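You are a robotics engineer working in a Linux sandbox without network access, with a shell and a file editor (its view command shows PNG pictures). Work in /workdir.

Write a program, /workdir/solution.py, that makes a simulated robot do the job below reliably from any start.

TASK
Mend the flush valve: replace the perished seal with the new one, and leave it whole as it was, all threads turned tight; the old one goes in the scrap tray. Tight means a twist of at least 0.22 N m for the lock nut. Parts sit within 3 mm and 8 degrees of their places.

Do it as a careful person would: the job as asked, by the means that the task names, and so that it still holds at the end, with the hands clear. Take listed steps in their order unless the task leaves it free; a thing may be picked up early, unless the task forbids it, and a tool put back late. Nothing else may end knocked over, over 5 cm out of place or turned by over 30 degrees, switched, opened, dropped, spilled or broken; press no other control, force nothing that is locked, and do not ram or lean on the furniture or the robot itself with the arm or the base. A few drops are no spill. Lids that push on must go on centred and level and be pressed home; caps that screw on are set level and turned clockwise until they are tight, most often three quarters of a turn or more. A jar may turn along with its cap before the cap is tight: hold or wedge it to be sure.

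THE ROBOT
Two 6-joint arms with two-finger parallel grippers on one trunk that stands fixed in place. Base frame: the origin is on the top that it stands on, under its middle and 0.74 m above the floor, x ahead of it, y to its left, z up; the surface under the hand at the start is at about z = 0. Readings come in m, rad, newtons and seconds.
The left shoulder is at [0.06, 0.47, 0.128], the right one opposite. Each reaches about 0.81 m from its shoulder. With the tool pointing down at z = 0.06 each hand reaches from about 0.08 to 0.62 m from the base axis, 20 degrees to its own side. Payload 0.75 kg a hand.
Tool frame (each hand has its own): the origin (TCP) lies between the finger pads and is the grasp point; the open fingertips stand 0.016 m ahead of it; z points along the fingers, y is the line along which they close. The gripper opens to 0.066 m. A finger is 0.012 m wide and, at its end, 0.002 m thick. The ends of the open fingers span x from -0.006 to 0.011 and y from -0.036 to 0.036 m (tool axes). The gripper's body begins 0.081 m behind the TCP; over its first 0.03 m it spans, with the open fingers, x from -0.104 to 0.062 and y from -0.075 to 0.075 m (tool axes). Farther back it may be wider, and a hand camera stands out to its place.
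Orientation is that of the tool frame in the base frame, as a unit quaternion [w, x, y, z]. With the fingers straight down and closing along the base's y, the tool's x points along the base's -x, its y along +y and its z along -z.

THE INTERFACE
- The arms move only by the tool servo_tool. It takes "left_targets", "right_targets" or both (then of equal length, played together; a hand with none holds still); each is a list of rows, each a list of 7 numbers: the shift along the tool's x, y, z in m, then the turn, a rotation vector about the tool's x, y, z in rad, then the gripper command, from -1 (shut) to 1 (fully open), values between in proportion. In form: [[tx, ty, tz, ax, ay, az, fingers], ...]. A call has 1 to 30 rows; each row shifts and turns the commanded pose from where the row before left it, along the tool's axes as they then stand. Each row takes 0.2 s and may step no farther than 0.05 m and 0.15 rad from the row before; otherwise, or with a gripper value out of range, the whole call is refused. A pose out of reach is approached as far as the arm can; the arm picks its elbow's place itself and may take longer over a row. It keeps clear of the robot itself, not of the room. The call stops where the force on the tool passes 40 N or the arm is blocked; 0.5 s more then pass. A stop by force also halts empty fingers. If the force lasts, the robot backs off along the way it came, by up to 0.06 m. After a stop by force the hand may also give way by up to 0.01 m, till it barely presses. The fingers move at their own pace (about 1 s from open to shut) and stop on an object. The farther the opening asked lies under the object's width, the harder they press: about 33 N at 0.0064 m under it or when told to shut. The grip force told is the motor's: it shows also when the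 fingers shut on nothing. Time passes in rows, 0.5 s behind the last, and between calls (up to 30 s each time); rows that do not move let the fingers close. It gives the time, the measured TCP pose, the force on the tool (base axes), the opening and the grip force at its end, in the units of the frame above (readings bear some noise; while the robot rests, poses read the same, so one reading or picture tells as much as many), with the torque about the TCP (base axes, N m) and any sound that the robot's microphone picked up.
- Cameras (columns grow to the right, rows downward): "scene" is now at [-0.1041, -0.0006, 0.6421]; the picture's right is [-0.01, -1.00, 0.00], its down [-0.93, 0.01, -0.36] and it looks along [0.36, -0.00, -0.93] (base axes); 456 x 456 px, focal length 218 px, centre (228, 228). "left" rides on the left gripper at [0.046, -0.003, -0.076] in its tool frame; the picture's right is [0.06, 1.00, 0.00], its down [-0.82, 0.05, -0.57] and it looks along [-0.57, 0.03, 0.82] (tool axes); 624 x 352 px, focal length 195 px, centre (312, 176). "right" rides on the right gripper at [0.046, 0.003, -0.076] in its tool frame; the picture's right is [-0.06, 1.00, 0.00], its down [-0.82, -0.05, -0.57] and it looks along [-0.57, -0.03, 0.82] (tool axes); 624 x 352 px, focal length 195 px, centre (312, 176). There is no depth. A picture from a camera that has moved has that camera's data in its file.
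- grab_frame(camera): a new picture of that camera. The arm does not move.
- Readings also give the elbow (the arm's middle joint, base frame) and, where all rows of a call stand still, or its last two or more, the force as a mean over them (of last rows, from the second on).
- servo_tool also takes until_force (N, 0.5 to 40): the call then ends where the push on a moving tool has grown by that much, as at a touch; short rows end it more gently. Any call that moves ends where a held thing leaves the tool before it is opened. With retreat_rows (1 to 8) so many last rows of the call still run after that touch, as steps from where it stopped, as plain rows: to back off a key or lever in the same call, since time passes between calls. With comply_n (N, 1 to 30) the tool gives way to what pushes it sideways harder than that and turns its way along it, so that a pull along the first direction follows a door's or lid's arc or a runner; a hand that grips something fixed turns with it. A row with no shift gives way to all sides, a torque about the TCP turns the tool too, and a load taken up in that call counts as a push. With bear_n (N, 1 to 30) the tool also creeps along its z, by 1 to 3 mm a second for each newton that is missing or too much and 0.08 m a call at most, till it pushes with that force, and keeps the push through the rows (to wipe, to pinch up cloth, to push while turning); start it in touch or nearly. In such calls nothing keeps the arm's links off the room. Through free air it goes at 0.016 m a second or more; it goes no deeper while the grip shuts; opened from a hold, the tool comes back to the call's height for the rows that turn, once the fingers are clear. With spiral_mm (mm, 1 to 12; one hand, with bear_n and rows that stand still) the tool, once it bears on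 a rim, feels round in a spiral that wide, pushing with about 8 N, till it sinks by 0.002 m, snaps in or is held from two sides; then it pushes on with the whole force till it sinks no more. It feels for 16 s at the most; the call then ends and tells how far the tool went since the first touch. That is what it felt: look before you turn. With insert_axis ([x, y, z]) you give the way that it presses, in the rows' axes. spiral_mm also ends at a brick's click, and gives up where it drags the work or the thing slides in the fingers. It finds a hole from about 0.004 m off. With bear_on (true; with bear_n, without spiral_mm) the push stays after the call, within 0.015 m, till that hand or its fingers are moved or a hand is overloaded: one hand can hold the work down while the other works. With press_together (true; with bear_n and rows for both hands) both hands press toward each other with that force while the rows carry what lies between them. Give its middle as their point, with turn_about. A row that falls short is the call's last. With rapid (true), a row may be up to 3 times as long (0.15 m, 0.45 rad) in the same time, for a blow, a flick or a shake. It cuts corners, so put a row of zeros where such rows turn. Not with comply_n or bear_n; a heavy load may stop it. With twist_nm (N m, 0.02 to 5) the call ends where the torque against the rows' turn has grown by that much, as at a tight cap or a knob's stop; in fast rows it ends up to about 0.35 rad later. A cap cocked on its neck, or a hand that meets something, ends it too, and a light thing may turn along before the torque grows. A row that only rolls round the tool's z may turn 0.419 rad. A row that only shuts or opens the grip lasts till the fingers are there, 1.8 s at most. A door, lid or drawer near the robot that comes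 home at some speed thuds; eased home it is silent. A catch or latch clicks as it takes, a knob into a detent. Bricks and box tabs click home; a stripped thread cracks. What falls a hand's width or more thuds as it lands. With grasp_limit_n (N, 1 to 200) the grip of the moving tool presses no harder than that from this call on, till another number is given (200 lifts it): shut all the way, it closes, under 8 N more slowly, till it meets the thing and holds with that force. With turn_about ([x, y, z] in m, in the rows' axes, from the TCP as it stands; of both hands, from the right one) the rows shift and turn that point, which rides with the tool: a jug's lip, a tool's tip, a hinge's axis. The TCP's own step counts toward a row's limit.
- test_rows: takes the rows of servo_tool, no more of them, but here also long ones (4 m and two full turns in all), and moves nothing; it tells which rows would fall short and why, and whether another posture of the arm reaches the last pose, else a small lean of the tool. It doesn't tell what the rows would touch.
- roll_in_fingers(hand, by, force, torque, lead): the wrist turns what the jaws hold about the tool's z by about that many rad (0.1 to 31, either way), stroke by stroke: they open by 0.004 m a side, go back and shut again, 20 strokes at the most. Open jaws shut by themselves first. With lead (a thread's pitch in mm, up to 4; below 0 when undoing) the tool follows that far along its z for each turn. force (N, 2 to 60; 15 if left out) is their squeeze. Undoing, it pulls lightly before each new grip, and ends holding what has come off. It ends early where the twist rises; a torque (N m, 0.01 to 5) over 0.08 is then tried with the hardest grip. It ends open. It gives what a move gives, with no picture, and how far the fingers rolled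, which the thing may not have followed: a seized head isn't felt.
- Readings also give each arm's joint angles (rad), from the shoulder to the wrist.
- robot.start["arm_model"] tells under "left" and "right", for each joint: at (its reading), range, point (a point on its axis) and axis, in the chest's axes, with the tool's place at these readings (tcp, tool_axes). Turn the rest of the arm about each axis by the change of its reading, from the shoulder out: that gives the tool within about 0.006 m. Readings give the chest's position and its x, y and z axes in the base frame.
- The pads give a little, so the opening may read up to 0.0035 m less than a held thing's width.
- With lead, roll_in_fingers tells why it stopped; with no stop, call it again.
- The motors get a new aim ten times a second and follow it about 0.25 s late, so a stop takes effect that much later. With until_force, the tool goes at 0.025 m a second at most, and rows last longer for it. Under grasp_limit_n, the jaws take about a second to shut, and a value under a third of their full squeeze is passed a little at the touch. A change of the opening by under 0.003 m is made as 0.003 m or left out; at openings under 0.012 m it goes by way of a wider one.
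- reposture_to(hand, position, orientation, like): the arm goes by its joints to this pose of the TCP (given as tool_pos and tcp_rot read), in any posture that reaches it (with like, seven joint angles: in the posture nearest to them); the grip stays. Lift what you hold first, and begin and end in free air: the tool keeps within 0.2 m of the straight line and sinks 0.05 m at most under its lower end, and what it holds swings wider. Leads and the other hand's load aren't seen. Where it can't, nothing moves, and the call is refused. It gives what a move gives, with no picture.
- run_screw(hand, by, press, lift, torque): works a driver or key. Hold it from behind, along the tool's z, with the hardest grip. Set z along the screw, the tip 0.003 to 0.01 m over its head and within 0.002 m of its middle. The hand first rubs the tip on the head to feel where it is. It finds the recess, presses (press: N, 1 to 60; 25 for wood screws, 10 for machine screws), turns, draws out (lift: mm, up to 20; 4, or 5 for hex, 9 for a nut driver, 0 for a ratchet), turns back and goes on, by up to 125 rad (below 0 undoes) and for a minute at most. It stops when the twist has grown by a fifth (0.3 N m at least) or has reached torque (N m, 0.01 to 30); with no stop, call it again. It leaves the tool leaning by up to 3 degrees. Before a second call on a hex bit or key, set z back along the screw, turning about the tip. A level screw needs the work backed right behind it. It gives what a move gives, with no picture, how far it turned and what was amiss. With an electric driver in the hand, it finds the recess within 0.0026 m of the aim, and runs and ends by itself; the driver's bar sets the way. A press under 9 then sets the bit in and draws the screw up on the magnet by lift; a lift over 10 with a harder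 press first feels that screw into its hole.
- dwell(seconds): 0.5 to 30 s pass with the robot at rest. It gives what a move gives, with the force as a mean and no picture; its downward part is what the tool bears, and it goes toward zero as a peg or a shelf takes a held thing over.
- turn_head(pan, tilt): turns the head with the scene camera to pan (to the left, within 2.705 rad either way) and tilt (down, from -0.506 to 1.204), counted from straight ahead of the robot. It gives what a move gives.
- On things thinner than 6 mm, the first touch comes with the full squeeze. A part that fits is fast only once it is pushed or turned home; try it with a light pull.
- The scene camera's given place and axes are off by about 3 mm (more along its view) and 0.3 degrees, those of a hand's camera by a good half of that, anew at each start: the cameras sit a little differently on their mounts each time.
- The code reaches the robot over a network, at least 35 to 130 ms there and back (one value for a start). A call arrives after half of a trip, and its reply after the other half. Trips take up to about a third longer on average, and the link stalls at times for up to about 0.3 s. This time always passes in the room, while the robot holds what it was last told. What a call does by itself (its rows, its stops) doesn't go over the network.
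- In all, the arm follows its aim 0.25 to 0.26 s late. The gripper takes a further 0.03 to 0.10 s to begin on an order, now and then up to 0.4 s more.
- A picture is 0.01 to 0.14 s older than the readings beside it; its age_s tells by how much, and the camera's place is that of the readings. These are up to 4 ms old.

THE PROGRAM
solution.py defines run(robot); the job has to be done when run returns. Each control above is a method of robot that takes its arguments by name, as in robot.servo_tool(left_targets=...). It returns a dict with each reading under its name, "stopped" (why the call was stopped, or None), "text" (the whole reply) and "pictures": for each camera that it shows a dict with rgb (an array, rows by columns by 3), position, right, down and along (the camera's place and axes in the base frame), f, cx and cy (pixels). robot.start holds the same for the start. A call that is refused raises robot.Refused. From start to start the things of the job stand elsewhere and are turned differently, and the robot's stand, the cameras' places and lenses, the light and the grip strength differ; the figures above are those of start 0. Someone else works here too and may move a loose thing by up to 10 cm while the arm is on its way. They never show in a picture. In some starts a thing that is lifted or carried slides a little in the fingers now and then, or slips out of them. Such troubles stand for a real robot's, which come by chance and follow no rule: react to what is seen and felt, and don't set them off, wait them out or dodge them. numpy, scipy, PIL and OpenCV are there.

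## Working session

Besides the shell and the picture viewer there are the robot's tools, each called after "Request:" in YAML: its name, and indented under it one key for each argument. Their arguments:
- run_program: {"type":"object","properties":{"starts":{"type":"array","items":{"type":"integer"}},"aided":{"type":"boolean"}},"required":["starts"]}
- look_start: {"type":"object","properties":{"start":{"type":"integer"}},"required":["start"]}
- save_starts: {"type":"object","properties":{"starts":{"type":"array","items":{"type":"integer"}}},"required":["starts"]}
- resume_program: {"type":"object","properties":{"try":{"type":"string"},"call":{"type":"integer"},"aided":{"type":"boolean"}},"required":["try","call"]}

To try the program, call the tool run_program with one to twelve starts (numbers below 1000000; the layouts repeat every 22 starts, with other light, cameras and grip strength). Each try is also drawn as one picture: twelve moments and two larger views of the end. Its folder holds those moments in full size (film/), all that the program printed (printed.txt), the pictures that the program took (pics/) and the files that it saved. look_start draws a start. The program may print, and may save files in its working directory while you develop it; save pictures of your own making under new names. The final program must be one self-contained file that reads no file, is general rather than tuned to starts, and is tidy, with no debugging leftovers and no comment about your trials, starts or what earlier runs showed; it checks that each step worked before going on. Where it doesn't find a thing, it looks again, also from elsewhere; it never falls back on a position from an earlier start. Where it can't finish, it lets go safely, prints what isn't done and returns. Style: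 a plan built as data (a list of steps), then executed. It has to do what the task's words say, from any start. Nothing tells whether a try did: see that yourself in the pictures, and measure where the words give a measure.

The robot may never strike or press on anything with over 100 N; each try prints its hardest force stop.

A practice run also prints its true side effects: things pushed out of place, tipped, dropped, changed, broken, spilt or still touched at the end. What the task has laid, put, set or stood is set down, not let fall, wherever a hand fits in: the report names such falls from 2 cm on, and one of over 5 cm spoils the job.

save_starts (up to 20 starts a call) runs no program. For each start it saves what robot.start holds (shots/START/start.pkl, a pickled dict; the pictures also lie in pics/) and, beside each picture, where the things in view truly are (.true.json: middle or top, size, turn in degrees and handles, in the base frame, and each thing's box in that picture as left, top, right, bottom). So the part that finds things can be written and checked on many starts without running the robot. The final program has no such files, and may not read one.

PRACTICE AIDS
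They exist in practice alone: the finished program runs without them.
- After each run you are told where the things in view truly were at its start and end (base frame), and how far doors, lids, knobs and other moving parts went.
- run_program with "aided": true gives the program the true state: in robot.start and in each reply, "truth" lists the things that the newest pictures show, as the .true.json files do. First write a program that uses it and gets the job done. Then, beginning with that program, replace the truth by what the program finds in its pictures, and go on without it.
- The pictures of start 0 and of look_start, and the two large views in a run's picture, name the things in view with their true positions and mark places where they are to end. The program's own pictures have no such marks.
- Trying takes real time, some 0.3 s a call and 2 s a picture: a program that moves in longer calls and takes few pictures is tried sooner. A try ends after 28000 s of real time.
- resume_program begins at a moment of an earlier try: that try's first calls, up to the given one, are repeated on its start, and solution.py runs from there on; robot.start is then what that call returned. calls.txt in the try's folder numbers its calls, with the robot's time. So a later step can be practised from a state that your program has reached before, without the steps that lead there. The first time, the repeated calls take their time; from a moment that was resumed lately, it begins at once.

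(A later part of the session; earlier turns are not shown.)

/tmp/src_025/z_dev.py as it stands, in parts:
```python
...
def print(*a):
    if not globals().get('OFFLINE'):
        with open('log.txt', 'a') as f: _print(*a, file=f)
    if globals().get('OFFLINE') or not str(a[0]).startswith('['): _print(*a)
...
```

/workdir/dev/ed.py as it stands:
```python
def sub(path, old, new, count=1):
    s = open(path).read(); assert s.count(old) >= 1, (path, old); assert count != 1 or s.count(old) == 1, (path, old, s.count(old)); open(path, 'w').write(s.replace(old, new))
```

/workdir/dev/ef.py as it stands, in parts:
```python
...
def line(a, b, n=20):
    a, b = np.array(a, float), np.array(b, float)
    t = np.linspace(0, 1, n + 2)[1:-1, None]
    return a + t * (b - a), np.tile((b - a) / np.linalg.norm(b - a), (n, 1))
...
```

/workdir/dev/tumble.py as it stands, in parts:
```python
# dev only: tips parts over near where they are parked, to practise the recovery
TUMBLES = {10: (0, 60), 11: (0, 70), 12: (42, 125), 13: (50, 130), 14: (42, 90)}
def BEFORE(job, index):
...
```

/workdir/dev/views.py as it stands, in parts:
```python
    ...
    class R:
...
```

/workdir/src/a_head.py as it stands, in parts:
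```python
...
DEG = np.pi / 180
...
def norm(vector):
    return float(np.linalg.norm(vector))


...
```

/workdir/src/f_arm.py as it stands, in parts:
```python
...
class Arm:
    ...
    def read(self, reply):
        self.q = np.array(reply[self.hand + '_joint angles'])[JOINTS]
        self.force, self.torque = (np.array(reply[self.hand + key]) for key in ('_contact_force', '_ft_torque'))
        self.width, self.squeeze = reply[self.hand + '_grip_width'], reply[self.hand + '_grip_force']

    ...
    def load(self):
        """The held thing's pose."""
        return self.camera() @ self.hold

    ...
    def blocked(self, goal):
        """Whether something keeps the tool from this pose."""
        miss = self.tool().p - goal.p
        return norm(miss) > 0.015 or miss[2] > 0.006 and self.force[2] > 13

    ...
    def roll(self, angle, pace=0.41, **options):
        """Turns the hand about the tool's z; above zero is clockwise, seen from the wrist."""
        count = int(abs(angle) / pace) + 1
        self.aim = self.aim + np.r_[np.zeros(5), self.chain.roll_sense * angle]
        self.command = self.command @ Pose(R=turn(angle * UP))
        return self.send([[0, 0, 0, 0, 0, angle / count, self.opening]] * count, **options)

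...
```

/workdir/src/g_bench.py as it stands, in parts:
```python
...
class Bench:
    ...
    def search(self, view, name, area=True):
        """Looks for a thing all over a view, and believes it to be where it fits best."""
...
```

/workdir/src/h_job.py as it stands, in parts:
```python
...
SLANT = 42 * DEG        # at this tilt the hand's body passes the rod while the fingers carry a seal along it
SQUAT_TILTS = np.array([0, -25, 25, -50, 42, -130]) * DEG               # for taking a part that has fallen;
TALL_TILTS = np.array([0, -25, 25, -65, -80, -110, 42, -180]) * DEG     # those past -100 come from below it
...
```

```bash
cd /workdir && sed -n 447,502p runs/030_start12/log.txt | cut -c1-200; echo; sed -n 492,563p runs/030_start1/log.txt | cut -c1-200
```

```text
[443 632s] TUMBLED head at [ 234. -276.    0.]
[443 632s] RECOVER head snapshot 102
[445 634s]   move [ 195.4 -265.2  130. ] miss [-0.6 -3.5 -0.6] F [ 1.1 -1.4 -3.9] 
[447 641s]   move [132.6 -99.6 233.2] miss [-5.6  0.6 -3.1] F [-0.6  6.7  1.6] 
[448 -1s]   sight stand True ov0.93 sh0.47 su3 n562 moved [ 0.5 -0.7 -0.6] [132.  -99.    0.1] y0 t0.3 T(135 -100 0 y90 t0)
[448 -1s]   search_rod head None T(196 -263 0 y30 t180)
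[449 644s]   move [ 223.3 -271.9  240. ] miss [-0.   0.8  4.1] F [3.  4.3 4.3] 
[450 -1s]   search head True [ 191.4 -262.4   18. ] y0 t178.9 m2.04 ov1.00 sh0.64 li0.76 n116 T(196 -263 0 y30 t180)
[451 648s]   move [ 191.4 -262.2   90. ] miss [ 3.9 -0.6 -1.9] F [0.6 0.6 3.8] 
[452 -1s]   search head True [ 192.  -262.4   19.8] y0 t179.1 m1.87 ov1.00 sh0.56 li0.62 n116 T(196 -263 0 y30 t180)
[453 652s]   move [ 200.4 -257.1   62.5] miss [0.9 3.5 2.9] F [-5.  -4.8  0.8] 
[454 -1s]   wide
[454 -1s]   wide
[454 -1s]   sight head False ov0.00 sh0.00 su0 n116 moved [0. 0. 0.] [ 192.  -262.4   19.8] y0 t179.1 T(139 -316 0 y29 t180)
[454 -1s]   search head True [ 135.3 -315.5   18.2] y-0 t179.8 m2.09 ov0.99 sh0.58 li0.83 n116 T(139 -316 0 y29 t180)
[455 656s]   move [ 145.2 -316.2   60.9] miss [0.6 1.9 0.5] F [ 4.4  3.3 -2.1] 
[456 -1s]   sight head True ov0.97 sh0.64 su0 n116 moved [1.2 0.4 1.2] [ 136.5 -315.1   19.4] y-0 t178.6 T(139 -316 0 y29 t180)
[457 662s]   move [ 129.9 -307.6   62.3] miss [ 3.2 -3.3 -1.8] F [-0.1  1.7  2.1] 
[458 -1s]   sight head True ov1.00 sh0.66 su15 n116 moved [-1.7  0.4 -1.7] [ 135.3 -315.1   18.1] y0 t178.4 T(139 -316 0 y29 t180)
[459 668s]   move [ 145.2 -315.8   60.8] miss [2.3 4.1 1. ] F [ 5.5  3.6 -2.1] 
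[460 -1s]   sight head True ov0.99 sh0.63 su4 n116 moved [ 0.2 -0.2  0.6] [ 135.4 -315.2   18.4] y0 t179.1 T(139 -316 0 y29 t180)
[461 670s]   move [ 145.2 -315.9   41. ] miss [-1.   1.1  0.2] F [0.1 1.6 2.7] 
[462 -1s]   sight head True ov0.97 sh0.57 su3 n116 moved [-0.2 -0.3  0.3] [ 135.3 -315.2   18.5] y0 t179.1 T(139 -316 0 y29 t180)
[463 671s]   move [ 145.2 -316.    16.1] miss [0.5 0.1 2.4] F [ 0.1  0.  12.7] 
[464 -1s]   sight head True ov0.97 sh0.57 su1 n117 moved [-0.  -0.1 -0. ] [ 135.4 -315.3   18.5] y0 t179.1 T(139 -316 0 y29 t180)
[465 672s]   move [ 145.2 -316.    16. ] miss [0.  0.6 2.3] F [-3.9 -2.1 21.4] 
[466 672s]   move [ 145.2 -316.    16. ] miss [0.2 0.5 2.3] F [-11.5  -6.8  29.7] 
[467 673s]   move [ 145.2 -316.    16. ] miss [0.4 0.7 2.4] F [-13.4  -6.8  33.7] 
[468 674s]   move [ 145.2 -316.    16. ] miss [0.4 0.7 2.4] F [-8.1 -5.2 38.6] 
[469 675s] STOPPED stopped in row 1 (right hand): the force on the tool passed its limit at 41 N (the readings are from after the stop); the commanded pose is now the measured one
[469 675s]   move [ 145.2 -316.    16. ] miss [-0.1  0.4  2.6] F [1.2 2.4 3.2] 
While trying to put on the head: something is in the way of the right hand.
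[469 675s] RECOVER head snapshot 103
[471 677s]   move [ 145.1 -315.6  130. ] miss [-1.2 -2.1 -2.8] F [-1.2  0.  -3.3] 
[473 684s]   move [ 128.8 -307.8   61.2] miss [-1.2  0.3  0.8] F [0.5 1.  2.2] 
[474 -1s]   sight head True ov0.93 sh0.58 su2 n116 moved [-0.5  0.1  0.1] [ 135.2 -315.3   18.5] y0 t179.3 T(139 -316 0 y29 t180)
[475 685s]   move [ 127.  -309.8   41.2] miss [0.2 0.8 0.3] F [-0.5  2.8 -0.7] 
[476 -1s]   sight head True ov0.97 sh0.57 su4 n116 moved [-0.4  0.5 -0.1] [ 135.  -315.3   18.5] y0 t179.3 T(139 -316 0 y29 t180)
[477 687s]   move [ 126.8 -309.7   16.1] miss [1.5 0.9 4.3] F [-0.8 -6.6 32.3] 
[478 -1s]   sight head True ov0.96 sh0.51 su2 n116 moved [-0.1 -0.1  0.4] [ 135.  -315.3   18.6] y0 t179.4 T(139 -316 0 y29 t180)
[479 688s] STOPPED stopped in row 1 (right hand): the force on the tool passed its limit at 43 N (the readings are from after the stop); the commanded pose is now the measured one
[479 688s]   move [ 126.8 -309.7   16.1] miss [1.8 0.9 4.3] F [-1.2 -0.5  0.9] 
While trying to put on the head: something is in the way of the right hand.
[479 688s] RECOVER head snapshot 104
[481 690s]   move [ 128.6 -308.8  130. ] miss [-1.1 -3.7 -0.5] F [ 0.8 -0.7 -3.5] 
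[483 697s]   move [ 144.9 -316.    61.2] miss [ 0.7 -0.6 -1.8] F [ 5.   2.9 -2.4] 
[484 -1s]   sight head True ov0.97 sh0.62 su1 n116 moved [0.2 0.1 0.3] [ 135.  -315.3   18.6] y0 t179.5 T(139 -316 0 y29 t180)
[485 698s]   move [ 144.9 -316.    41.3] miss [-0.9  0.5  1.3] F [1.9 1.1 2.2] 
[486 -1s]   sight head True ov0.94 sh0.56 su1 n116 moved [ 0.3 -0.1  0.1] [ 135.1 -315.3   18.7] y1 t179.5 T(139 -316 0 y29 t180)
[487 699s]   move [ 144.9 -316.    16.3] miss [-1.7  0.1  2.4] F [-7.8 -5.6 21. ] 
[488 -1s]   sight head True ov0.98 sh0.59 su4 n116 moved [-0.4 -0.2 -0.2] [ 135.  -315.3   18.6] y1 t179.5 T(139 -316 0 y29 t180)
[489 700s]   move [ 144.9 -316.    16.2] miss [-1.3  0.3  2.6] F [-11.4  -8.1  31.5] 
[490 701s] STOPPED stopped in row 1 (right hand): the force on the tool passed its limit at 41 N (the readings are from after the stop); the commanded pose is now the measured one
[490 701s]   move [ 144.9 -316.    16.2] miss [-1.3  0.3  2.6] F [1.8 1.2 1.9] 
While trying to put on the head: something is in the way of the right hand.
[490 701s] RECOVER head snapshot 105

[474 719s] TUMBLED head at [ 262. -212.    0.]
[474 719s] RECOVER head snapshot 104
[476 721s]   move [ 228.9 -175.   130. ] miss [-0.7 -0.5 -2.6] F [-1.1 -0.8 -4. ] 
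[479 730s]   move [  27.9 -147.3  230.9] miss [ 1.  -0.   2.2] F [-0.3  7.1  3.2] 
[480 -1s]   sight stand True ov0.87 sh0.51 su1 n563 moved [-0.6  0.1 -0.1] [  29.5 -148.3   -2.1] y-0 t0.5 T(35 -150 0 y90 t0)
[480 -1s]   search_rod head None T(237 -179 0 y-2 t180)
[481 733s]   move [ 248.9 -197.2  240. ] miss [-2.4 -0.1  1.2] F [-4.8 -5.9 -4.5] 
[482 -1s]   search head True [ 232.2 -176.6   16.1] y0 t178.4 m2.12 ov1.00 sh0.74 li0.80 n116 T(237 -179 0 y-2 t180)
[483 737s]   move [ 232.2 -176.3   90. ] miss [ 0.4 -1.3 -0. ] F [-0.1  0.7  3.3] 
[484 -1s]   search head True [ 232.  -176.7   19.3] y-0 t179.6 m1.88 ov0.95 sh0.64 li0.62 n117 T(237 -179 0 y-2 t180)
[485 742s]   move [ 240.6 -171.7   62. ] miss [ 3.   1.2 -0.6] F [-6.7 -7.  -0.6] 
[486 -1s]   sight head True ov0.95 sh0.62 su0 n116 moved [ 0.1  0.1 -0.8] [ 232.1 -176.6   18.5] y-0 t178.4 T(237 -179 0 y-2 t180)
[487 744s]   move [ 240.7 -181.6   41.1] miss [-0.4  0.1 -0.8] F [ 6.1  5.  -3.8] 
[488 -1s]   sight head True ov0.97 sh0.58 su4 n117 moved [0.5 0.1 0.2] [ 232.4 -176.6   18.7] y-0 t178.3 T(237 -179 0 y-2 t180)
[489 746s]   move [ 240.9 -181.5   16.1] miss [0.7 0.5 5.6] F [-3.7 -3.  16.9] 
[490 -1s]   sight head True ov0.97 sh0.60 su5 n117 moved [ 0.2 -0.4 -0.6] [ 232.4 -176.8   18.3] y-0 t178.4 T(237 -179 0 y-2 t180)
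[491 747s]   move [ 240.9 -181.7   15.7] miss [0.1 1.2 7.6] F [-15.2  -9.2  25.2] 
While trying to put on the head: something is in the way of the right hand.
[491 747s] RECOVER head snapshot 105
[493 749s]   move [ 241.4 -180.9  130. ] miss [ -0.2   1.  -10.3] F [-2.  -0.3 -3.8] 
[495 756s]   move [ 232.2 -166.9   61. ] miss [-0.9 -0.8 -1.5] F [0.4 1.7 2.4] 
[496 -1s]   sight head True ov0.95 sh0.64 su3 n116 moved [-0.1  0.2 -0.3] [ 232.3 -176.7   18.2] y-0 t178.7 T(237 -179 0 y-2 t180)
[497 758s]   move [ 229.6 -167.2   40.8] miss [-1.3  0.2 -2.8] F [ 2.5  8.4 -2.9] 
[498 -1s]   sight head True ov0.97 sh0.60 su7 n116 moved [-0.7 -0.4  0. ] [ 232.1 -176.8   18.2] y-1 t178.9 T(237 -179 0 y-2 t180)
[499 759s]   move [ 229.4 -167.3   15.8] miss [ 0.7 -1.2  3.1] F [-0.2  2.   7.5] 
[500 -1s]   sight head True ov0.93 sh0.59 su8 n116 moved [ 0.2 -0.3  0.1] [ 232.1 -176.8   18.2] y-0 t179.0 T(237 -179 0 y-2 t180)
[501 760s]   move [ 229.4 -167.3   15.7] miss [0.5 0.2 5.3] F [ -3.3 -12.4  11.2] 
[502 761s]   move [ 229.4 -167.3   15.7] miss [0.5 0.2 5.3] F [ -2.6 -11.3  16.7] 
[503 762s]   move [ 229.4 -167.3   15.7] miss [0.1 0.2 5.1] F [ -3.5 -13.6  23.4] 
[504 762s]   move [ 229.4 -167.3   15.7] miss [ 0.2 -0.1  5. ] F [ -6.3 -18.5  27.2] 
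[505 763s]   move [ 229.4 -167.3   15.7] miss [0.1 0.9 4.6] F [ -7.1 -20.   29.9] 
[506 764s] STOPPED stopped in row 1 (right hand): the force on the tool passed its limit at 44 N (the readings are from after the stop); the commanded pose is now the measured one
[506 764s]   move [ 229.4 -167.3   15.7] miss [0.5 0.8 4. ] F [ 0.  -0.6  0.6] 
While trying to put on the head: something is in the way of the right hand.
[506 764s] RECOVER head snapshot 106
[508 766s]   move [ 230.  -166.5  130. ] miss [-2.  -0.6 -2.3] F [-0.7 -0.4 -3.5] 
[511 776s]   move [ 239.1 -183.8   60.8] miss [ 0.5 -1.2  0.7] F [ 5.4  4.1 -2.8] 
[512 -1s]   sight head True ov0.96 sh0.61 su1 n116 moved [ 0.3 -0.3 -0.1] [ 232.2 -176.9   18.1] y0 t179.2 T(237 -179 0 y-2 t180)
[513 777s]   move [ 239.2 -183.9   40.8] miss [-0.3 -0.1  1.9] F [1.7 0.2 2.8] 
[514 -1s]   sight head True ov0.97 sh0.60 su4 n117 moved [-0.3  0.1  0. ] [ 232.1 -176.9   18.1] y0 t179.2 T(237 -179 0 y-2 t180)
[515 778s]   move [ 239.2 -183.9   15.7] miss [-0.6  1.3  4.4] F [-2.8 -1.8 17.1] 
[516 -1s]   sight head True ov0.95 sh0.61 su2 n116 moved [-0.1 -0.2 -0.2] [ 232.1 -177.    18.1] y1 t179.2 T(237 -179 0 y-2 t180)
[517 779s]   move [ 239.1 -183.9   15.6] miss [-0.5  1.9  5. ] F [-14.8  -8.9  24.2] 
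[518 780s]   move [ 239.1 -183.9   15.6] miss [-0.6  1.9  5.2] F [-13.7  -6.9  31. ] 
[519 781s] STOPPED stopped in row 1 (right hand): the force on the tool passed its limit at 40 N (the readings are from after the stop); the commanded pose is now the measured one
[519 781s]   move [ 239.1 -183.9   15.6] miss [-0.2  2.   6.1] F [0.9 0.  2. ] 
While trying to put on the head: something is in the way of the right hand.
[519 781s] RECOVER head snapshot 107
[521 784s]   move [ 238.9 -181.9  130. ] miss [ 1.  -0.6 -2.1] F [-1.1  0.1 -5. ] 
[524 793s]   move [ 227.1 -168.4   60.7] miss [ 0.5 -2.2 -1.9] F [0.1 3.2 1.6] 
[525 -1s]   sight head True ov0.95 sh0.61 su2 n116 moved [-0.1 -0.1 -0.1] [ 232.1 -177.    18. ] y0 t179.3 T(237 -179 0 y-2 t180)
[527 802s]   move [ 234.7 -186.5   60.7] miss [0.5 1.  1.6] F [ 5.7  3.2 -3.3] 
[528 -1s]   sight head True ov0.97 sh0.64 su1 n116 moved [ 0.4 -0.4 -0.1] [ 232.1 -177.1   18. ] y1 t179.3 T(237 -179 0 y-2 t180)
[530 812s]   move [ 227.1 -168.5   60.7] miss [-0.8 -0.3 -1.6] F [0.  1.1 2.8] 
[531 -1s]   sight head True ov0.97 sh0.62 su2 n117 moved [-0.3  0.5 -0.1] [ 232.1 -177.    18. ] y0 t179.5 T(237 -179 0 y-2 t180)
[533 822s]   move [ 234.7 -186.6   60.7] miss [-0.2 -1.3  0.9] F [ 4.8  3.4 -3.2] 
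[534 -1s]   sight head True ov0.97 sh0.64 su3 n116 moved [ 1.  -0.   0.2] [ 232.1 -177.1   18. ] y1 t179.5 T(237 -179 0 y-2 t180)
[536 832s]   move [ 225.1 -170.2   60.7] miss [ 0.4  1.2 -0.2] F [0.  1.3 2.4] 
[537 -1s]   sight head True ov0.94 sh0.59 su3 n116 moved [-0.6  0.6 -0.2] [ 232.  -177.1   18. ] y0 t179.6 T(237 -179 0 y-2 t180)
[539 842s]   move [ 234.6 -186.6   60.7] miss [-1.1 -1.1 -1. ] F [ 4.8  3.2 -3.5] 
[540 -1s]   sight head True ov0.98 sh0.65 su1 n116 moved [ 0.3 -0.2 -0.2] [ 232.  -177.1   18. ] y1 t179.6 T(237 -179 0 y-2 t180)
While trying to put on the head: the head could not be made out.
[540 -1s] RECOVER head snapshot 108
[542 844s]   move [ 233.2 -187.5  130. ] miss [-2.1 -1.3 -0. ] F [-1.5  0.7 -5. ] 
[545 855s]   move [ 225.  -170.2   60.7] miss [ 1.4  2.1 -1.2] F [-0.5  1.2  2.2] 
[546 -1s]   sight head True ov0.94 sh0.59 su2 n116 moved [ 0.1 -0.  -0.2] [ 232.  -177.1   17.9] y0 t179.7 T(237 -179 0 y-2 t180)
[547 859s]   move [ 222.5 -179.8   60.6] miss [ 1.1 -3.1 -0.6] F [-0.5  1.3  2.5] 
[548 -1s]   sight head True ov0.85 sh0.58 su1 n117 moved [-0.1  0.4 -0.3] [ 232.  -177.1   17.9] y0 t179.8 T(237 -179 0 y-2 t180)
While trying to put on the head: the right hand cannot get at the head.
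[548 -1s] RECOVER head snapshot 109
[550 861s]   move [ 223.4 -184.   130. ] miss [-0.6 -1.1 -1.5] F [-0.3 -1.2 -5.3] 
While trying to put on the head: the right hand cannot get at the head.
```

```bash
cd /workdir && python3 - <<'E'
import pickle, numpy as np
from scipy.spatial.transform import Rotation as R
np.set_printoptions(precision=3, suppress=True)
for run, calls in (('030_start12',[461,463,465,466,467,468,475,477,487,489]),('030_start1',[487,489,491,499,501,502,503,504,505,515,517,518])):
    L = pickle.load(open('runs/%s/rec.pkl'%run,'rb'))['log']
    for c in calls:
        n,kw,r = L[c-1]
        F=np.array(r['right_contact_force']);T=np.array(r['right_ft_torque']); q=np.array(r['right_tcp_rot']); M=R.from_quat(np.roll(q,-1)).as_matrix()
        # closest point of the line of action
        p=np.cross(F,T)/F.dot(F)
        print(run,c,n,'pos',np.array(r['right_tool_pos']),'tilt %.0f'%np.degrees(np.arccos(-M[2,2])),'xz %.2f'%M[2,0],'F',F,'T',T,'line(tool)',M.T@p,'Fdir(tool)',M.T@F/np.linalg.norm(F))
E
```

```text
030_start12 461 servo_tool pos [ 0.147 -0.313  0.04 ] tilt 49 xz 0.76 F [0.1 1.6 2.7] T [-0.05  0.12 -0.08] line(tool) [ 0.037 -0.015  0.028] Fdir(tool) [ 0.647  0.511 -0.566]
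030_start12 463 servo_tool pos [ 0.148 -0.315  0.017] tilt 49 xz 0.76 F [ 0.1  0.  12.7] T [-0.07 -1.47 -0.24] line(tool) [-0.076  0.001 -0.087] Fdir(tool) [ 0.755  0.008 -0.656]
030_start12 465 servo_tool pos [ 0.148 -0.314  0.016] tilt 49 xz 0.76 F [-3.9 -2.1 21.4] T [-0.02 -2.7  -0.44] line(tool) [-0.063  0.003 -0.108] Fdir(tool) [ 0.857 -0.098 -0.506]
030_start12 466 servo_tool pos [ 0.148 -0.314  0.016] tilt 50 xz 0.76 F [-11.5  -6.8  29.7] T [ 0.02 -3.92 -0.67] line(tool) [-0.042  0.    -0.115] Fdir(tool) [ 0.916 -0.222 -0.333]
030_start12 467 servo_tool pos [ 0.148 -0.314  0.017] tilt 50 xz 0.76 F [-13.4  -6.8  33.7] T [ 0.01 -4.39 -0.77] line(tool) [-0.04  -0.    -0.114] Fdir(tool) [ 0.925 -0.198 -0.325]
030_start12 468 servo_tool pos [ 0.148 -0.314  0.017] tilt 50 xz 0.76 F [-8.1 -5.2 38.6] T [-0.11 -4.89 -0.51] line(tool) [-0.06   0.002 -0.108] Fdir(tool) [ 0.867 -0.133 -0.481]
030_start12 475 servo_tool pos [ 0.126 -0.305  0.04 ] tilt 49 xz 0.76 F [-0.5  2.8 -0.7] T [ 0.01 -0.05 -0.15] line(tool) [-0.026  0.037 -0.029] Fdir(tool) [-0.608 -0.708 -0.359]
030_start12 477 servo_tool pos [ 0.127 -0.304  0.019] tilt 50 xz 0.76 F [-0.8 -6.6 32.3] T [2.69 3.87 0.85] line(tool) [-0.083 -0.003 -0.119] Fdir(tool) [ 0.803  0.191 -0.565]
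030_start12 487 servo_tool pos [ 0.147 -0.315  0.017] tilt 50 xz 0.76 F [-7.8 -5.6 21. ] T [ 0.05 -2.71 -0.64] line(tool) [-0.043 -0.001 -0.113] Fdir(tool) [ 0.903 -0.259 -0.344]
030_start12 489 servo_tool pos [ 0.147 -0.315  0.017] tilt 50 xz 0.76 F [-11.4  -8.1  31.5] T [-0.16 -3.81 -1.17] line(tool) [-0.044 -0.009 -0.107] Fdir(tool) [ 0.902 -0.251 -0.352]
030_start1 487 servo_tool pos [ 0.242 -0.183  0.035] tilt 48 xz 0.74 F [ 6.1  5.  -3.8] T [0.02 0.02 0.17] line(tool) [-0.012 -0.006 -0.013] Fdir(tool) [-0.468  0.883  0.037]
030_start1 489 servo_tool pos [ 0.244 -0.182  0.017] tilt 50 xz 0.77 F [-3.7 -3.  16.9] T [-1.1  -1.89 -0.93] line(tool) [-0.076  0.    -0.11 ] Fdir(tool) [ 0.783 -0.301 -0.544]
030_start1 491 servo_tool pos [ 0.244 -0.182  0.019] tilt 51 xz 0.77 F [-15.2  -9.2  25.2] T [-1.61 -2.98 -1.6 ] line(tool) [-0.049 -0.008 -0.11 ] Fdir(tool) [ 0.773 -0.555 -0.307]
030_start1 499 servo_tool pos [ 0.232 -0.169  0.014] tilt 50 xz 0.76 F [-0.2  2.   7.5] T [0.87 0.34 0.02] line(tool) [-0.097  0.014 -0.068] Fdir(tool) [ 0.568 -0.06  -0.821]
030_start1 501 servo_tool pos [ 0.232 -0.168  0.016] tilt 50 xz 0.77 F [ -3.3 -12.4  11.2] T [1.3  0.39 0.44] line(tool) [ 0.001  0.017 -0.081] Fdir(tool) [0.936 0.342 0.081]
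030_start1 502 servo_tool pos [ 0.232 -0.168  0.016] tilt 50 xz 0.77 F [ -2.6 -11.3  16.7] T [1.92 0.56 0.65] line(tool) [-0.019  0.018 -0.1  ] Fdir(tool) [ 0.963  0.232 -0.137]
030_start1 503 servo_tool pos [ 0.232 -0.168  0.016] tilt 50 xz 0.77 F [ -3.5 -13.6  23.4] T [2.36 0.64 0.84] line(tool) [-0.023  0.014 -0.091] Fdir(tool) [ 0.955  0.217 -0.203]
030_start1 504 servo_tool pos [ 0.232 -0.168  0.016] tilt 50 xz 0.77 F [ -6.3 -18.5  27.2] T [3.12 0.79 0.94] line(tool) [-0.019  0.013 -0.097] Fdir(tool) [ 0.946  0.289 -0.149]
030_start1 505 servo_tool pos [ 0.232 -0.167  0.015] tilt 50 xz 0.77 F [ -7.1 -20.   29.9] T [3.39 0.81 1.08] line(tool) [-0.02   0.012 -0.097] Fdir(tool) [ 0.943  0.294 -0.158]
030_start1 515 servo_tool pos [ 0.241 -0.184  0.016] tilt 50 xz 0.76 F [-2.8 -1.8 17.1] T [-1.59 -1.22 -0.49] line(tool) [-0.075 -0.011 -0.09 ] Fdir(tool) [ 0.761 -0.228 -0.607]
030_start1 517 servo_tool pos [ 0.242 -0.184  0.017] tilt 50 xz 0.76 F [-14.8  -8.9  24.2] T [-2.05 -2.44 -1.69] line(tool) [-0.061  0.004 -0.104] Fdir(tool) [ 0.676 -0.605 -0.42 ]
030_start1 518 servo_tool pos [ 0.242 -0.184  0.017] tilt 50 xz 0.76 F [-13.7  -6.9  31. ] T [-2.73 -2.96 -2.05] line(tool) [-0.07  0.   -0.11] Fdir(tool) [ 0.747 -0.466 -0.474]
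```

```bash
cd /workdir && python3 - <<'E'
import glob,re
import numpy as np
rows=[]
for f in sorted(glob.glob('runs/02[345]_*/log.txt')):
    for l in open(f):
        m=re.search(r'move \[(.*?)\] miss \[(.*?)\] F \[(.*?)\]',l)
        if m:
            p,ms,F=(np.array(x.split(),float) for x in m.groups())
            rows.append((F[2],ms[2],f.split('/')[1],l.strip()[:130]))
rows.sort(reverse=True)
print(len(rows))
for r in rows[:16]: print(r[2],r[3])
E
grep -n "blocked" src/*.py
```

```text
4887
023_start327 [224 306s]   move [298.5  -3.7  15. ] miss [ 0.9 -0.1  1.8] F [ 2.6 -3.9 10.8]
024_start460 [212 292s]   move [298.2  -2.5  15. ] miss [ 1.1 -1.1  2.5] F [ 3.  -5.3 10.3]
024_start447 [199 298s]   move [299.3  -1.5  14.9] miss [1.  1.  2.3] F [ 2.2 -2.1 10.2]
025_start544 [210 294s]   move [299.3  -2.7  14.9] miss [ 0.8 -2.   2.7] F [ 0.9 -1.3  8.7]
025_start541 [217 295s]   move [303.2  -1.8  15. ] miss [3.8 0.5 2.1] F [ 2.5 -4.4  8.4]
024_start440 [209 300s]   move [301.5  -0.7  15. ] miss [0.7 0.8 1.5] F [ 2.2 -4.1  8.1]
023_start324 [209 299s]   move [301.7  -4.2  14.9] miss [ 0.4 -0.8  2.1] F [ 2.7 -3.3  8. ]
024_start448 [198 289s]   move [301.4  -0.8  15. ] miss [0.1 0.5 1.9] F [ 1.2 -1.9  7.4]
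025_start547 [227 301s]   move [301.8  -1.6  14.9] miss [-0.6  0.6  2.8] F [-0.2 -0.3  6.9]
023_start318 [234 318s]   move [371.4   9.9  15. ] miss [0.7 1.1 3.2] F [ 5.2 -8.1  6.3]
023_start329 [344 461s]   move [ 211.5 -355.    17.7] miss [0.1 1.  0.9] F [0.3 0.3 6.2]
024_start452 [217 300s]   move [299.7  -4.1  15. ] miss [1.6 1.1 3.7] F [-0.1 -0.7  6.1]
025_start546 [194 264s]   move [ 299.9 -423.1  320. ] miss [-3.9  3.  -1.5] F [4.1 0.7 5.9]
024_start449 [205 291s]   move [298.8  -2.7  15. ] miss [1.2 0.  3. ] F [ 0.3 -0.3  5.8]
023_start326 [199 282s]   move [ 300.1 -423.2  320. ] miss [-6.   0.9  2.5] F [5.1 2.5 5.7]
025_start548 [215 286s]   move [298.9  -2.7  15. ] miss [ 0.2 -0.7  3.2] F [-0.9 -1.9  5.6]
src/f_arm.py:256:    def blocked(self, goal):
src/f_arm.py:274:            elif self.move(goal) or self.blocked(goal):
src/h_job.py:240:        if arm.move(goal, pace=0.012) or arm.blocked(goal):
```

```bash
cd /workdir && export OMP_NUM_THREADS=1 OPENBLAS_NUM_THREADS=1 && cp -r src /tmp/src_030 && python3 - <<'E'
exec(open('/workdir/dev/ed.py').read())
sub('src/f_arm.py', "return norm(miss) > 0.015 or miss[2] > 0.006 and self.force[2] > 13", "return norm(miss) > 0.015 or self.force[2] > (13 if miss[2] > 0.006 else 22)")
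sub('src/h_job.py', "SQUAT_TILTS = np.array([0, -25, 25, -50, 42, -130]) * DEG ", "SQUAT_TILTS = np.array([0, -25, 25, -50, 42, -138]) * DEG ")
sub('dev/tumble.py', "13: (50, 130)", "13: (42, 125)")
E
grep -n "TILTS =" src/h_job.py; python3 dev/build.py resume=030_start12:13:102 last=14
```

```text
6:SQUAT_TILTS = np.array([0, -25, 25, -50, 42, -138]) * DEG               # for taking a part that has fallen;
7:TALL_TILTS = np.array([0, -25, 25, -65, -80, -110, 42, -180]) * DEG     # those past -100 come from below it
resume at call 443
```

Request:
resume_program:
  try: "030_start12"
  call: 443
  aided: true

```text
start 12: the program ran to its end; ended at 737 s after 68 calls; force stops 0; side effects: none; picture: runs/031_start12/film.png
truly, at the start (base frame, m): new seal middle [0.205, 0.111, 0.026], turned 126.0 degrees; valve cage middle [0.135, -0.1, 0.074], turned 90.0 degrees; half-flush float middle [0.135, -0.1, 0.126], turned 90.0 degrees; valve head middle [0.135, -0.1, 0.163], turned 90.0 degrees; lock nut middle [0.135, -0.1, 0.18], turned 90.0 degrees; scrap tray top [0.188, 0.266, 0.003], turned 100.0 degrees; seal peg middle [0.205, 0.111, 0.018], turned 126.0 degrees; flush valve stand middle [0.135, -0.1, 0.094], turned 90.0 degrees; scrap tray middle [0.188, 0.266, 0.014], turned 100.0 degrees; spare peg middle [0.02, 0.32, 0.018], turned 90.0 degrees
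truly, at the end (base frame, m): new seal middle [0.135, -0.1, 0.058], turned 143.0 degrees; valve cage middle [0.136, -0.099, 0.074], turned -46.0 degrees; half-flush float middle [0.135, -0.101, 0.126], turned 90.0 degrees; valve head middle [0.135, -0.1, 0.163], turned -33.0 degrees; perished seal middle [0.187, 0.264, 0.005], turned 147.0 degrees; scrap tray top [0.188, 0.266, 0.003], turned 100.0 degrees; flush valve stand middle [0.135, -0.1, 0.094], turned 90.0 degrees; seal peg middle [0.205, 0.112, 0.018], turned 126.0 degrees; flush valve leaflet middle [-0.204, -0.091, 0.133], turned 80.0 degrees; scrap tray middle [0.188, 0.266, 0.014], turned 100.0 degrees; spare peg middle [0.02, 0.32, 0.018], turned 90.0 degrees
The valve has its new seal and its nut is tight; the old seal is in the scrap tray.
```

```bash
cd /workdir && cut -c1-190 runs/031_start12/log.txt | head -90
```

```text
[443 632s] RECOVER head snapshot 100
[445 634s]   move [ 195.4 -265.2  130. ] miss [-0.2 -3.1 -0.8] F [ 0.8 -1.6 -4.3] 
[447 641s]   move [132.6 -99.6 233.2] miss [-7.   0.6 -4.2] F [-0.4  5.5  1.1] 
[448 -1s]   sight stand True ov0.93 sh0.47 su2 n565 moved [ 0.1 -0.3 -0.5] [131.8 -98.9   0.1] y0 t0.3 T(135 -100 0 y90 t0)
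[448 -1s]   search_rod head None T(196 -263 0 y30 t180)
[448 -1s] STEP 13 put on the head real 19 offsets [-2.6 -2.5  5.4  3.2 16.6 13. ]
[449 644s]   move [ 223.3 -271.9  240. ] miss [1.2 0.9 3.7] F [3.  5.4 3.9] 
[450 -1s]   search head True [ 191.2 -263.    17.9] y-0 t178.8 m2.08 ov1.00 sh0.63 li0.81 n116 T(196 -263 0 y30 t180)
[451 648s]   move [ 191.2 -262.8   90. ] miss [ 2.9 -0.5 -1.9] F [1.  0.2 2. ] 
[452 -1s]   search head True [ 192.  -262.5   20.1] y0 t179.3 m1.83 ov0.95 sh0.54 li0.61 n116 T(196 -263 0 y30 t180)
[453 654s]   move [ 200.8 -262.1   64.1] miss [0.9 3.6 3.9] F [-5.5 -5.   1.1] 
[454 -1s]   wide
[454 -1s]   wide
[454 -1s]   sight head False ov0.00 sh0.00 su0 n117 moved [0. 0. 0.] [ 192.  -262.5   20.1] y0 t179.3 T(139 -316 0 y29 t180)
[454 -1s]   search head True [ 134.9 -315.7   18.8] y0 t179.7 m2.20 ov0.98 sh0.60 li0.95 n117 T(139 -316 0 y29 t180)
[455 658s]   move [ 143.5 -314.    62.7] miss [ 0.1  0.4 -1.2] F [ 5.4  3.5 -2. ] 
[456 -1s]   sight head True ov1.00 sh0.67 su0 n109 moved [0.8 0.8 1.9] [ 135.7 -314.9   20.7] y0 t179.7 T(139 -316 0 y29 t180)
[457 659s]   move [ 144.3 -313.2   44.6] miss [-0.2 -0.2 -0. ] F [0.9 0.8 3.2] 
[458 -1s]   sight head True ov1.00 sh0.64 su1 n116 moved [ 0.3 -0.1 -0.2] [ 135.9 -315.    20.5] y0 t179.5 T(139 -316 0 y29 t180)
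[459 660s]   move [ 144.5 -313.3   19.4] miss [-1.6 -1.6  0.8] F [0.4 1.6 2.5] 
[460 -1s]   sight head True ov0.99 sh0.63 su5 n117 moved [-0.6 -0.5 -0.2] [ 135.6 -315.2   20.3] y-0 t179.2 T(139 -316 0 y29 t180)
[461 661s]   settle 1 calls [-1.1 -1.1  1. ] -> [-0.3 -0.2  0.2] lean [ 0.9 -3.3 -2.1]
[462 662s]   take head tilt -138 w 0.0437 gf 32.3 F [2.5 2.5 0.4] T [ 2. 17. 14.]
[463 664s]   move [ 143.8 -312.9   49.2] miss [0.  0.7 0.1] F [-1.1 -0.3 -4.9] foot 50.4
[464 -1s]   load head ov1.00 sh0.57 su0 n99 grip [ 6.5 -0.   5.4] [-37.8  -0.2] [ 135.5 -313.7   49.7] y-0 t178.8 T(139 -315 30 y28 t180)
[465 669s]   move [ 209.  -278.4   53.7] miss [ 2.3 -2.9  0.7] F [0.3 1.6 3.4] foot 45.9
[466 -1s]   load head ov0.93 sh0.64 su4 n100 grip [ 5.7 -0.1  6.9] [-37.   -0.3] [ 212.5 -281.6   45.5] y-93 t91.5 T(225 -284 17 y84 t89)
[467 670s]   move [ 207.5 -278.1   36.4] miss [ 0.4 -0.2 -1.2] F [0.9 1.4 2.3] foot 26.4
[468 671s]   move* [ 207.5 -278.1   30.9] miss [-0.2 -0.4 -0.2] F [ 1.8 -3.6  5.1] foot 21.9
[470 674s]   move [ 181.4 -274.    53.8] miss [-0.5  0.9  0.2] F [ 0.6 -0.9 -3.6] 
[471 -1s]   sight head True ov0.92 sh0.49 su0 n116 moved [1.  2.8 0.4] [ 209.5 -276.1   22.2] y-92 t91.4 T(222 -279 -7 y81 t90)
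[473 686s]   move [ 225.5 -278.7   72.9] miss [1.4 5.7 1.7] F [1.2 0.7 3. ] 
[474 -1s]   sight head True ov0.97 sh0.62 su4 n77 moved [-0.4 -0.3 -0.3] [ 209.3 -276.3   22.1] y-98 t90.3 T(222 -279 -7 y81 t90)
[475 688s]   move [ 225.1 -279.    53.1] miss [-0.8  2.   0.5] F [1.1 1.6 2.7] 
[476 -1s]   sight head True ov0.98 sh0.72 su1 n93 moved [-0.2 -0.2  0. ] [ 209.2 -276.4   22.1] y-97 t90.4 T(222 -279 -7 y81 t90)
[477 689s]   move [ 225.  -279.1   28.1] miss [-1.3  0.1 -0.9] F [1.  1.3 2.6] 
[478 -1s]   sight head True ov0.94 sh0.84 su2 n93 moved [-0.1  0.1 -0.3] [ 209.2 -276.4   22. ] y-99 t90.1 T(222 -279 -7 y81 t90)
[480 690s]   move [ 225.  -279.1   28.1] miss [-0.1 -1.  -0.1] F [ 5.2  2.9 -3.6] 
[480 690s]   settle 2 calls [-1.1  0.1 -0.7] -> [-0.1 -1.  -0.1] lean [-2.3  2.3  6.3]
[481 692s]   take head tilt 25 w 0.0446 gf 29.3 F [5.4 2.2 1.3] T [ 7.  5. 10.]
[482 693s]   move [ 224.9 -280.2   58.9] miss [-1.6 -0.8  0.6] F [ 5.   3.5 -4.9] foot 52.6
[483 -1s]   load head ov1.00 sh0.96 su1 n77 grip [-0.2 -0.1 17.8] [22.8  0.1] [ 207.2 -278.    52.3] y-107 t88.7 T(221 -280 23 y80 t90)
[485 707s]   move [ 220.5 -286.4   38.4] miss [-0.7 -1.6  0.8] F [1.2 0.3 2.5] foot 22.9
[486 -1s]   load head ov0.95 sh0.44 su2 n77 grip [ 0.1  0.1 17.4] [22.4 -0.4] [ 217.5 -281.3   23.4] y-59 t1.2 T(221 -282 22 y-93 t2)
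[487 708s]   move [ 220.4 -286.5   19.9] miss [ 1.3 -0.2  0.1] F [ 1.9 -0.5  1.7] foot 4.1
[488 709s]   move* [ 220.4 -286.5   14.4] miss [2.1 1.5 1.7] F [ 0.9 -2.9 10.3] foot 0.2
[490 712s]   move [ 222.5 -285.    51.1] miss [ 0.7  0.5 -0.1] F [-1.1 -0.3 -4.5] 
[491 -1s]   sight head True ov1.00 sh0.62 su1 n93 moved [-0.1 -0.7 -0.6] [ 220.1 -279.1   -0.1] y-60 t0.0 T(224 -279 0 y-93 t0)
[492 718s]   move [ 220.1 -279.    64.9] miss [ 1.1  1.7 -0.3] F [ 1.1 -0.1  2.9] 
[493 -1s]   sight head True ov1.00 sh0.58 su0 n101 moved [0.1 0.2 0.1] [ 220.2 -278.9   -0.1] y-60 t0.0 T(224 -279 0 y-93 t0)
[494 719s]   move [ 220.2 -278.9   44.9] miss [-0.5  0.6  0. ] F [-0.2  1.6  2.6] 
[495 -1s]   sight head True ov0.99 sh0.54 su0 n100 moved [-0.1  0.   0.2] [ 220.2 -278.9   -0.1] y-60 t0.1 T(224 -279 0 y-93 t0)
[496 720s]   move [ 220.2 -279.    19.9] miss [ 0.2 -0.2  1.7] F [0.1 1.3 3.7] 
[497 -1s]   sight head True ov0.95 sh0.54 su3 n100 moved [-0.1  0.3  0.5] [ 220.1 -278.8   -0. ] y-60 t0.1 T(224 -279 0 y-93 t0)
[497 -1s]   settle 0 calls [ 0.4 -0.5  1.2] -> [ 0.4 -0.5  1.2] lean [ 3.4 -2.   1.3]
[498 721s]   take head tilt 0 w 0.044 gf 28.1 F [-1.6 -0.7  1.6] T [ 4. -9.  7.]
[499 723s]   move [ 220.1 -281.3   49.5] miss [-0.2 -0.6 -0.1] F [-0.5  0.2 -5.2] foot 29.9
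[500 -1s]   load head ov0.97 sh0.43 su1 n80 grip [-2.2 -0.3 19.2] [ 1.3 -0. ] [ 221.4 -280.5   30.2] y-60 t0.5 T(225 -281 31 y-93 t0)
[501 728s]   move [117.6 -59.1 229.4] miss [-2.1 -0.3 -4.6] F [-0.9 -9.2 -3.8] foot 205.5
[502 -1s]   load head ov0.97 sh0.53 su1 n79 grip [-2.  -0.2 19.3] [ 0.5 -0.2] [115.4 -58.1 205.4] y0 t1.6 T(117 -58 204 y-32 t2)
[502 -1s]   sight stand True ov0.95 sh0.56 su1 n445 moved [ 0.6  0.  -0.2] [131.9 -98.9   0.1] y-0 t0.3 T(135 -100 0 y90 t0)
[503 729s]   move [ 133.  -101.4  229.4] miss [ 1.4  0.5 -1.9] F [1.1 7.6 2.9] foot 208.2
[504 730s]   move [ 132.8 -101.3  196.4] miss [ 0.5 -0.5  1.4] F [1.1 0.9 2.7] foot 178.5
[505 -1s]   load head ov0.96 sh0.58 su0 n80 grip [-2.  -0.3 19.4] [ 0.7 -0.1] [133.  -99.9 178.5] y-1 t0.4 T(136 -100 177 y-33 t1)
[506 731s]   move [ 132.9 -101.3  195.5] miss [ 0.1  0.  -0.2] F [-0.7 -3.1 -1.5] foot 175.8
[506 731s]   settle 1 calls [ 0.4 -0.4  2.4] -> [ 0.1 -0.  -0.2] lean [-0.8  0.3 -3.2]
[507 733s]   move* [ 132.8 -101.2  184. ] miss [-0.6  0.1  2.3] F [-0.4  1.3  3.3] foot 166.9
[508 734s]   move* [ 132.8 -101.3  170.4] miss [-0.1  0.5  2.6] F [0.  1.3 9.3] foot 153.7
[510 737s]   move [ 132.  -101.3  193.8] miss [ 0.1 -1.8  0.5] F [ 0.5 -0.7 -4.7] 
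[511 -1s]   sight stand True ov0.94 sh0.49 su2 n460 moved [ 0.  -0.2  0.3] [132.  -99.1   0.1] y0 t0.3 T(135 -100 0 y90 t0)
[511 -1s]   gauge head True ov0.97 sh0.63 su0 n93 z 153.7 -> 153.5 T(135 -100 153 y-33 t0)
The valve has its new seal and its nut is tight; the old seal is in the scrap tray.
[511 -1s] END real 285
```

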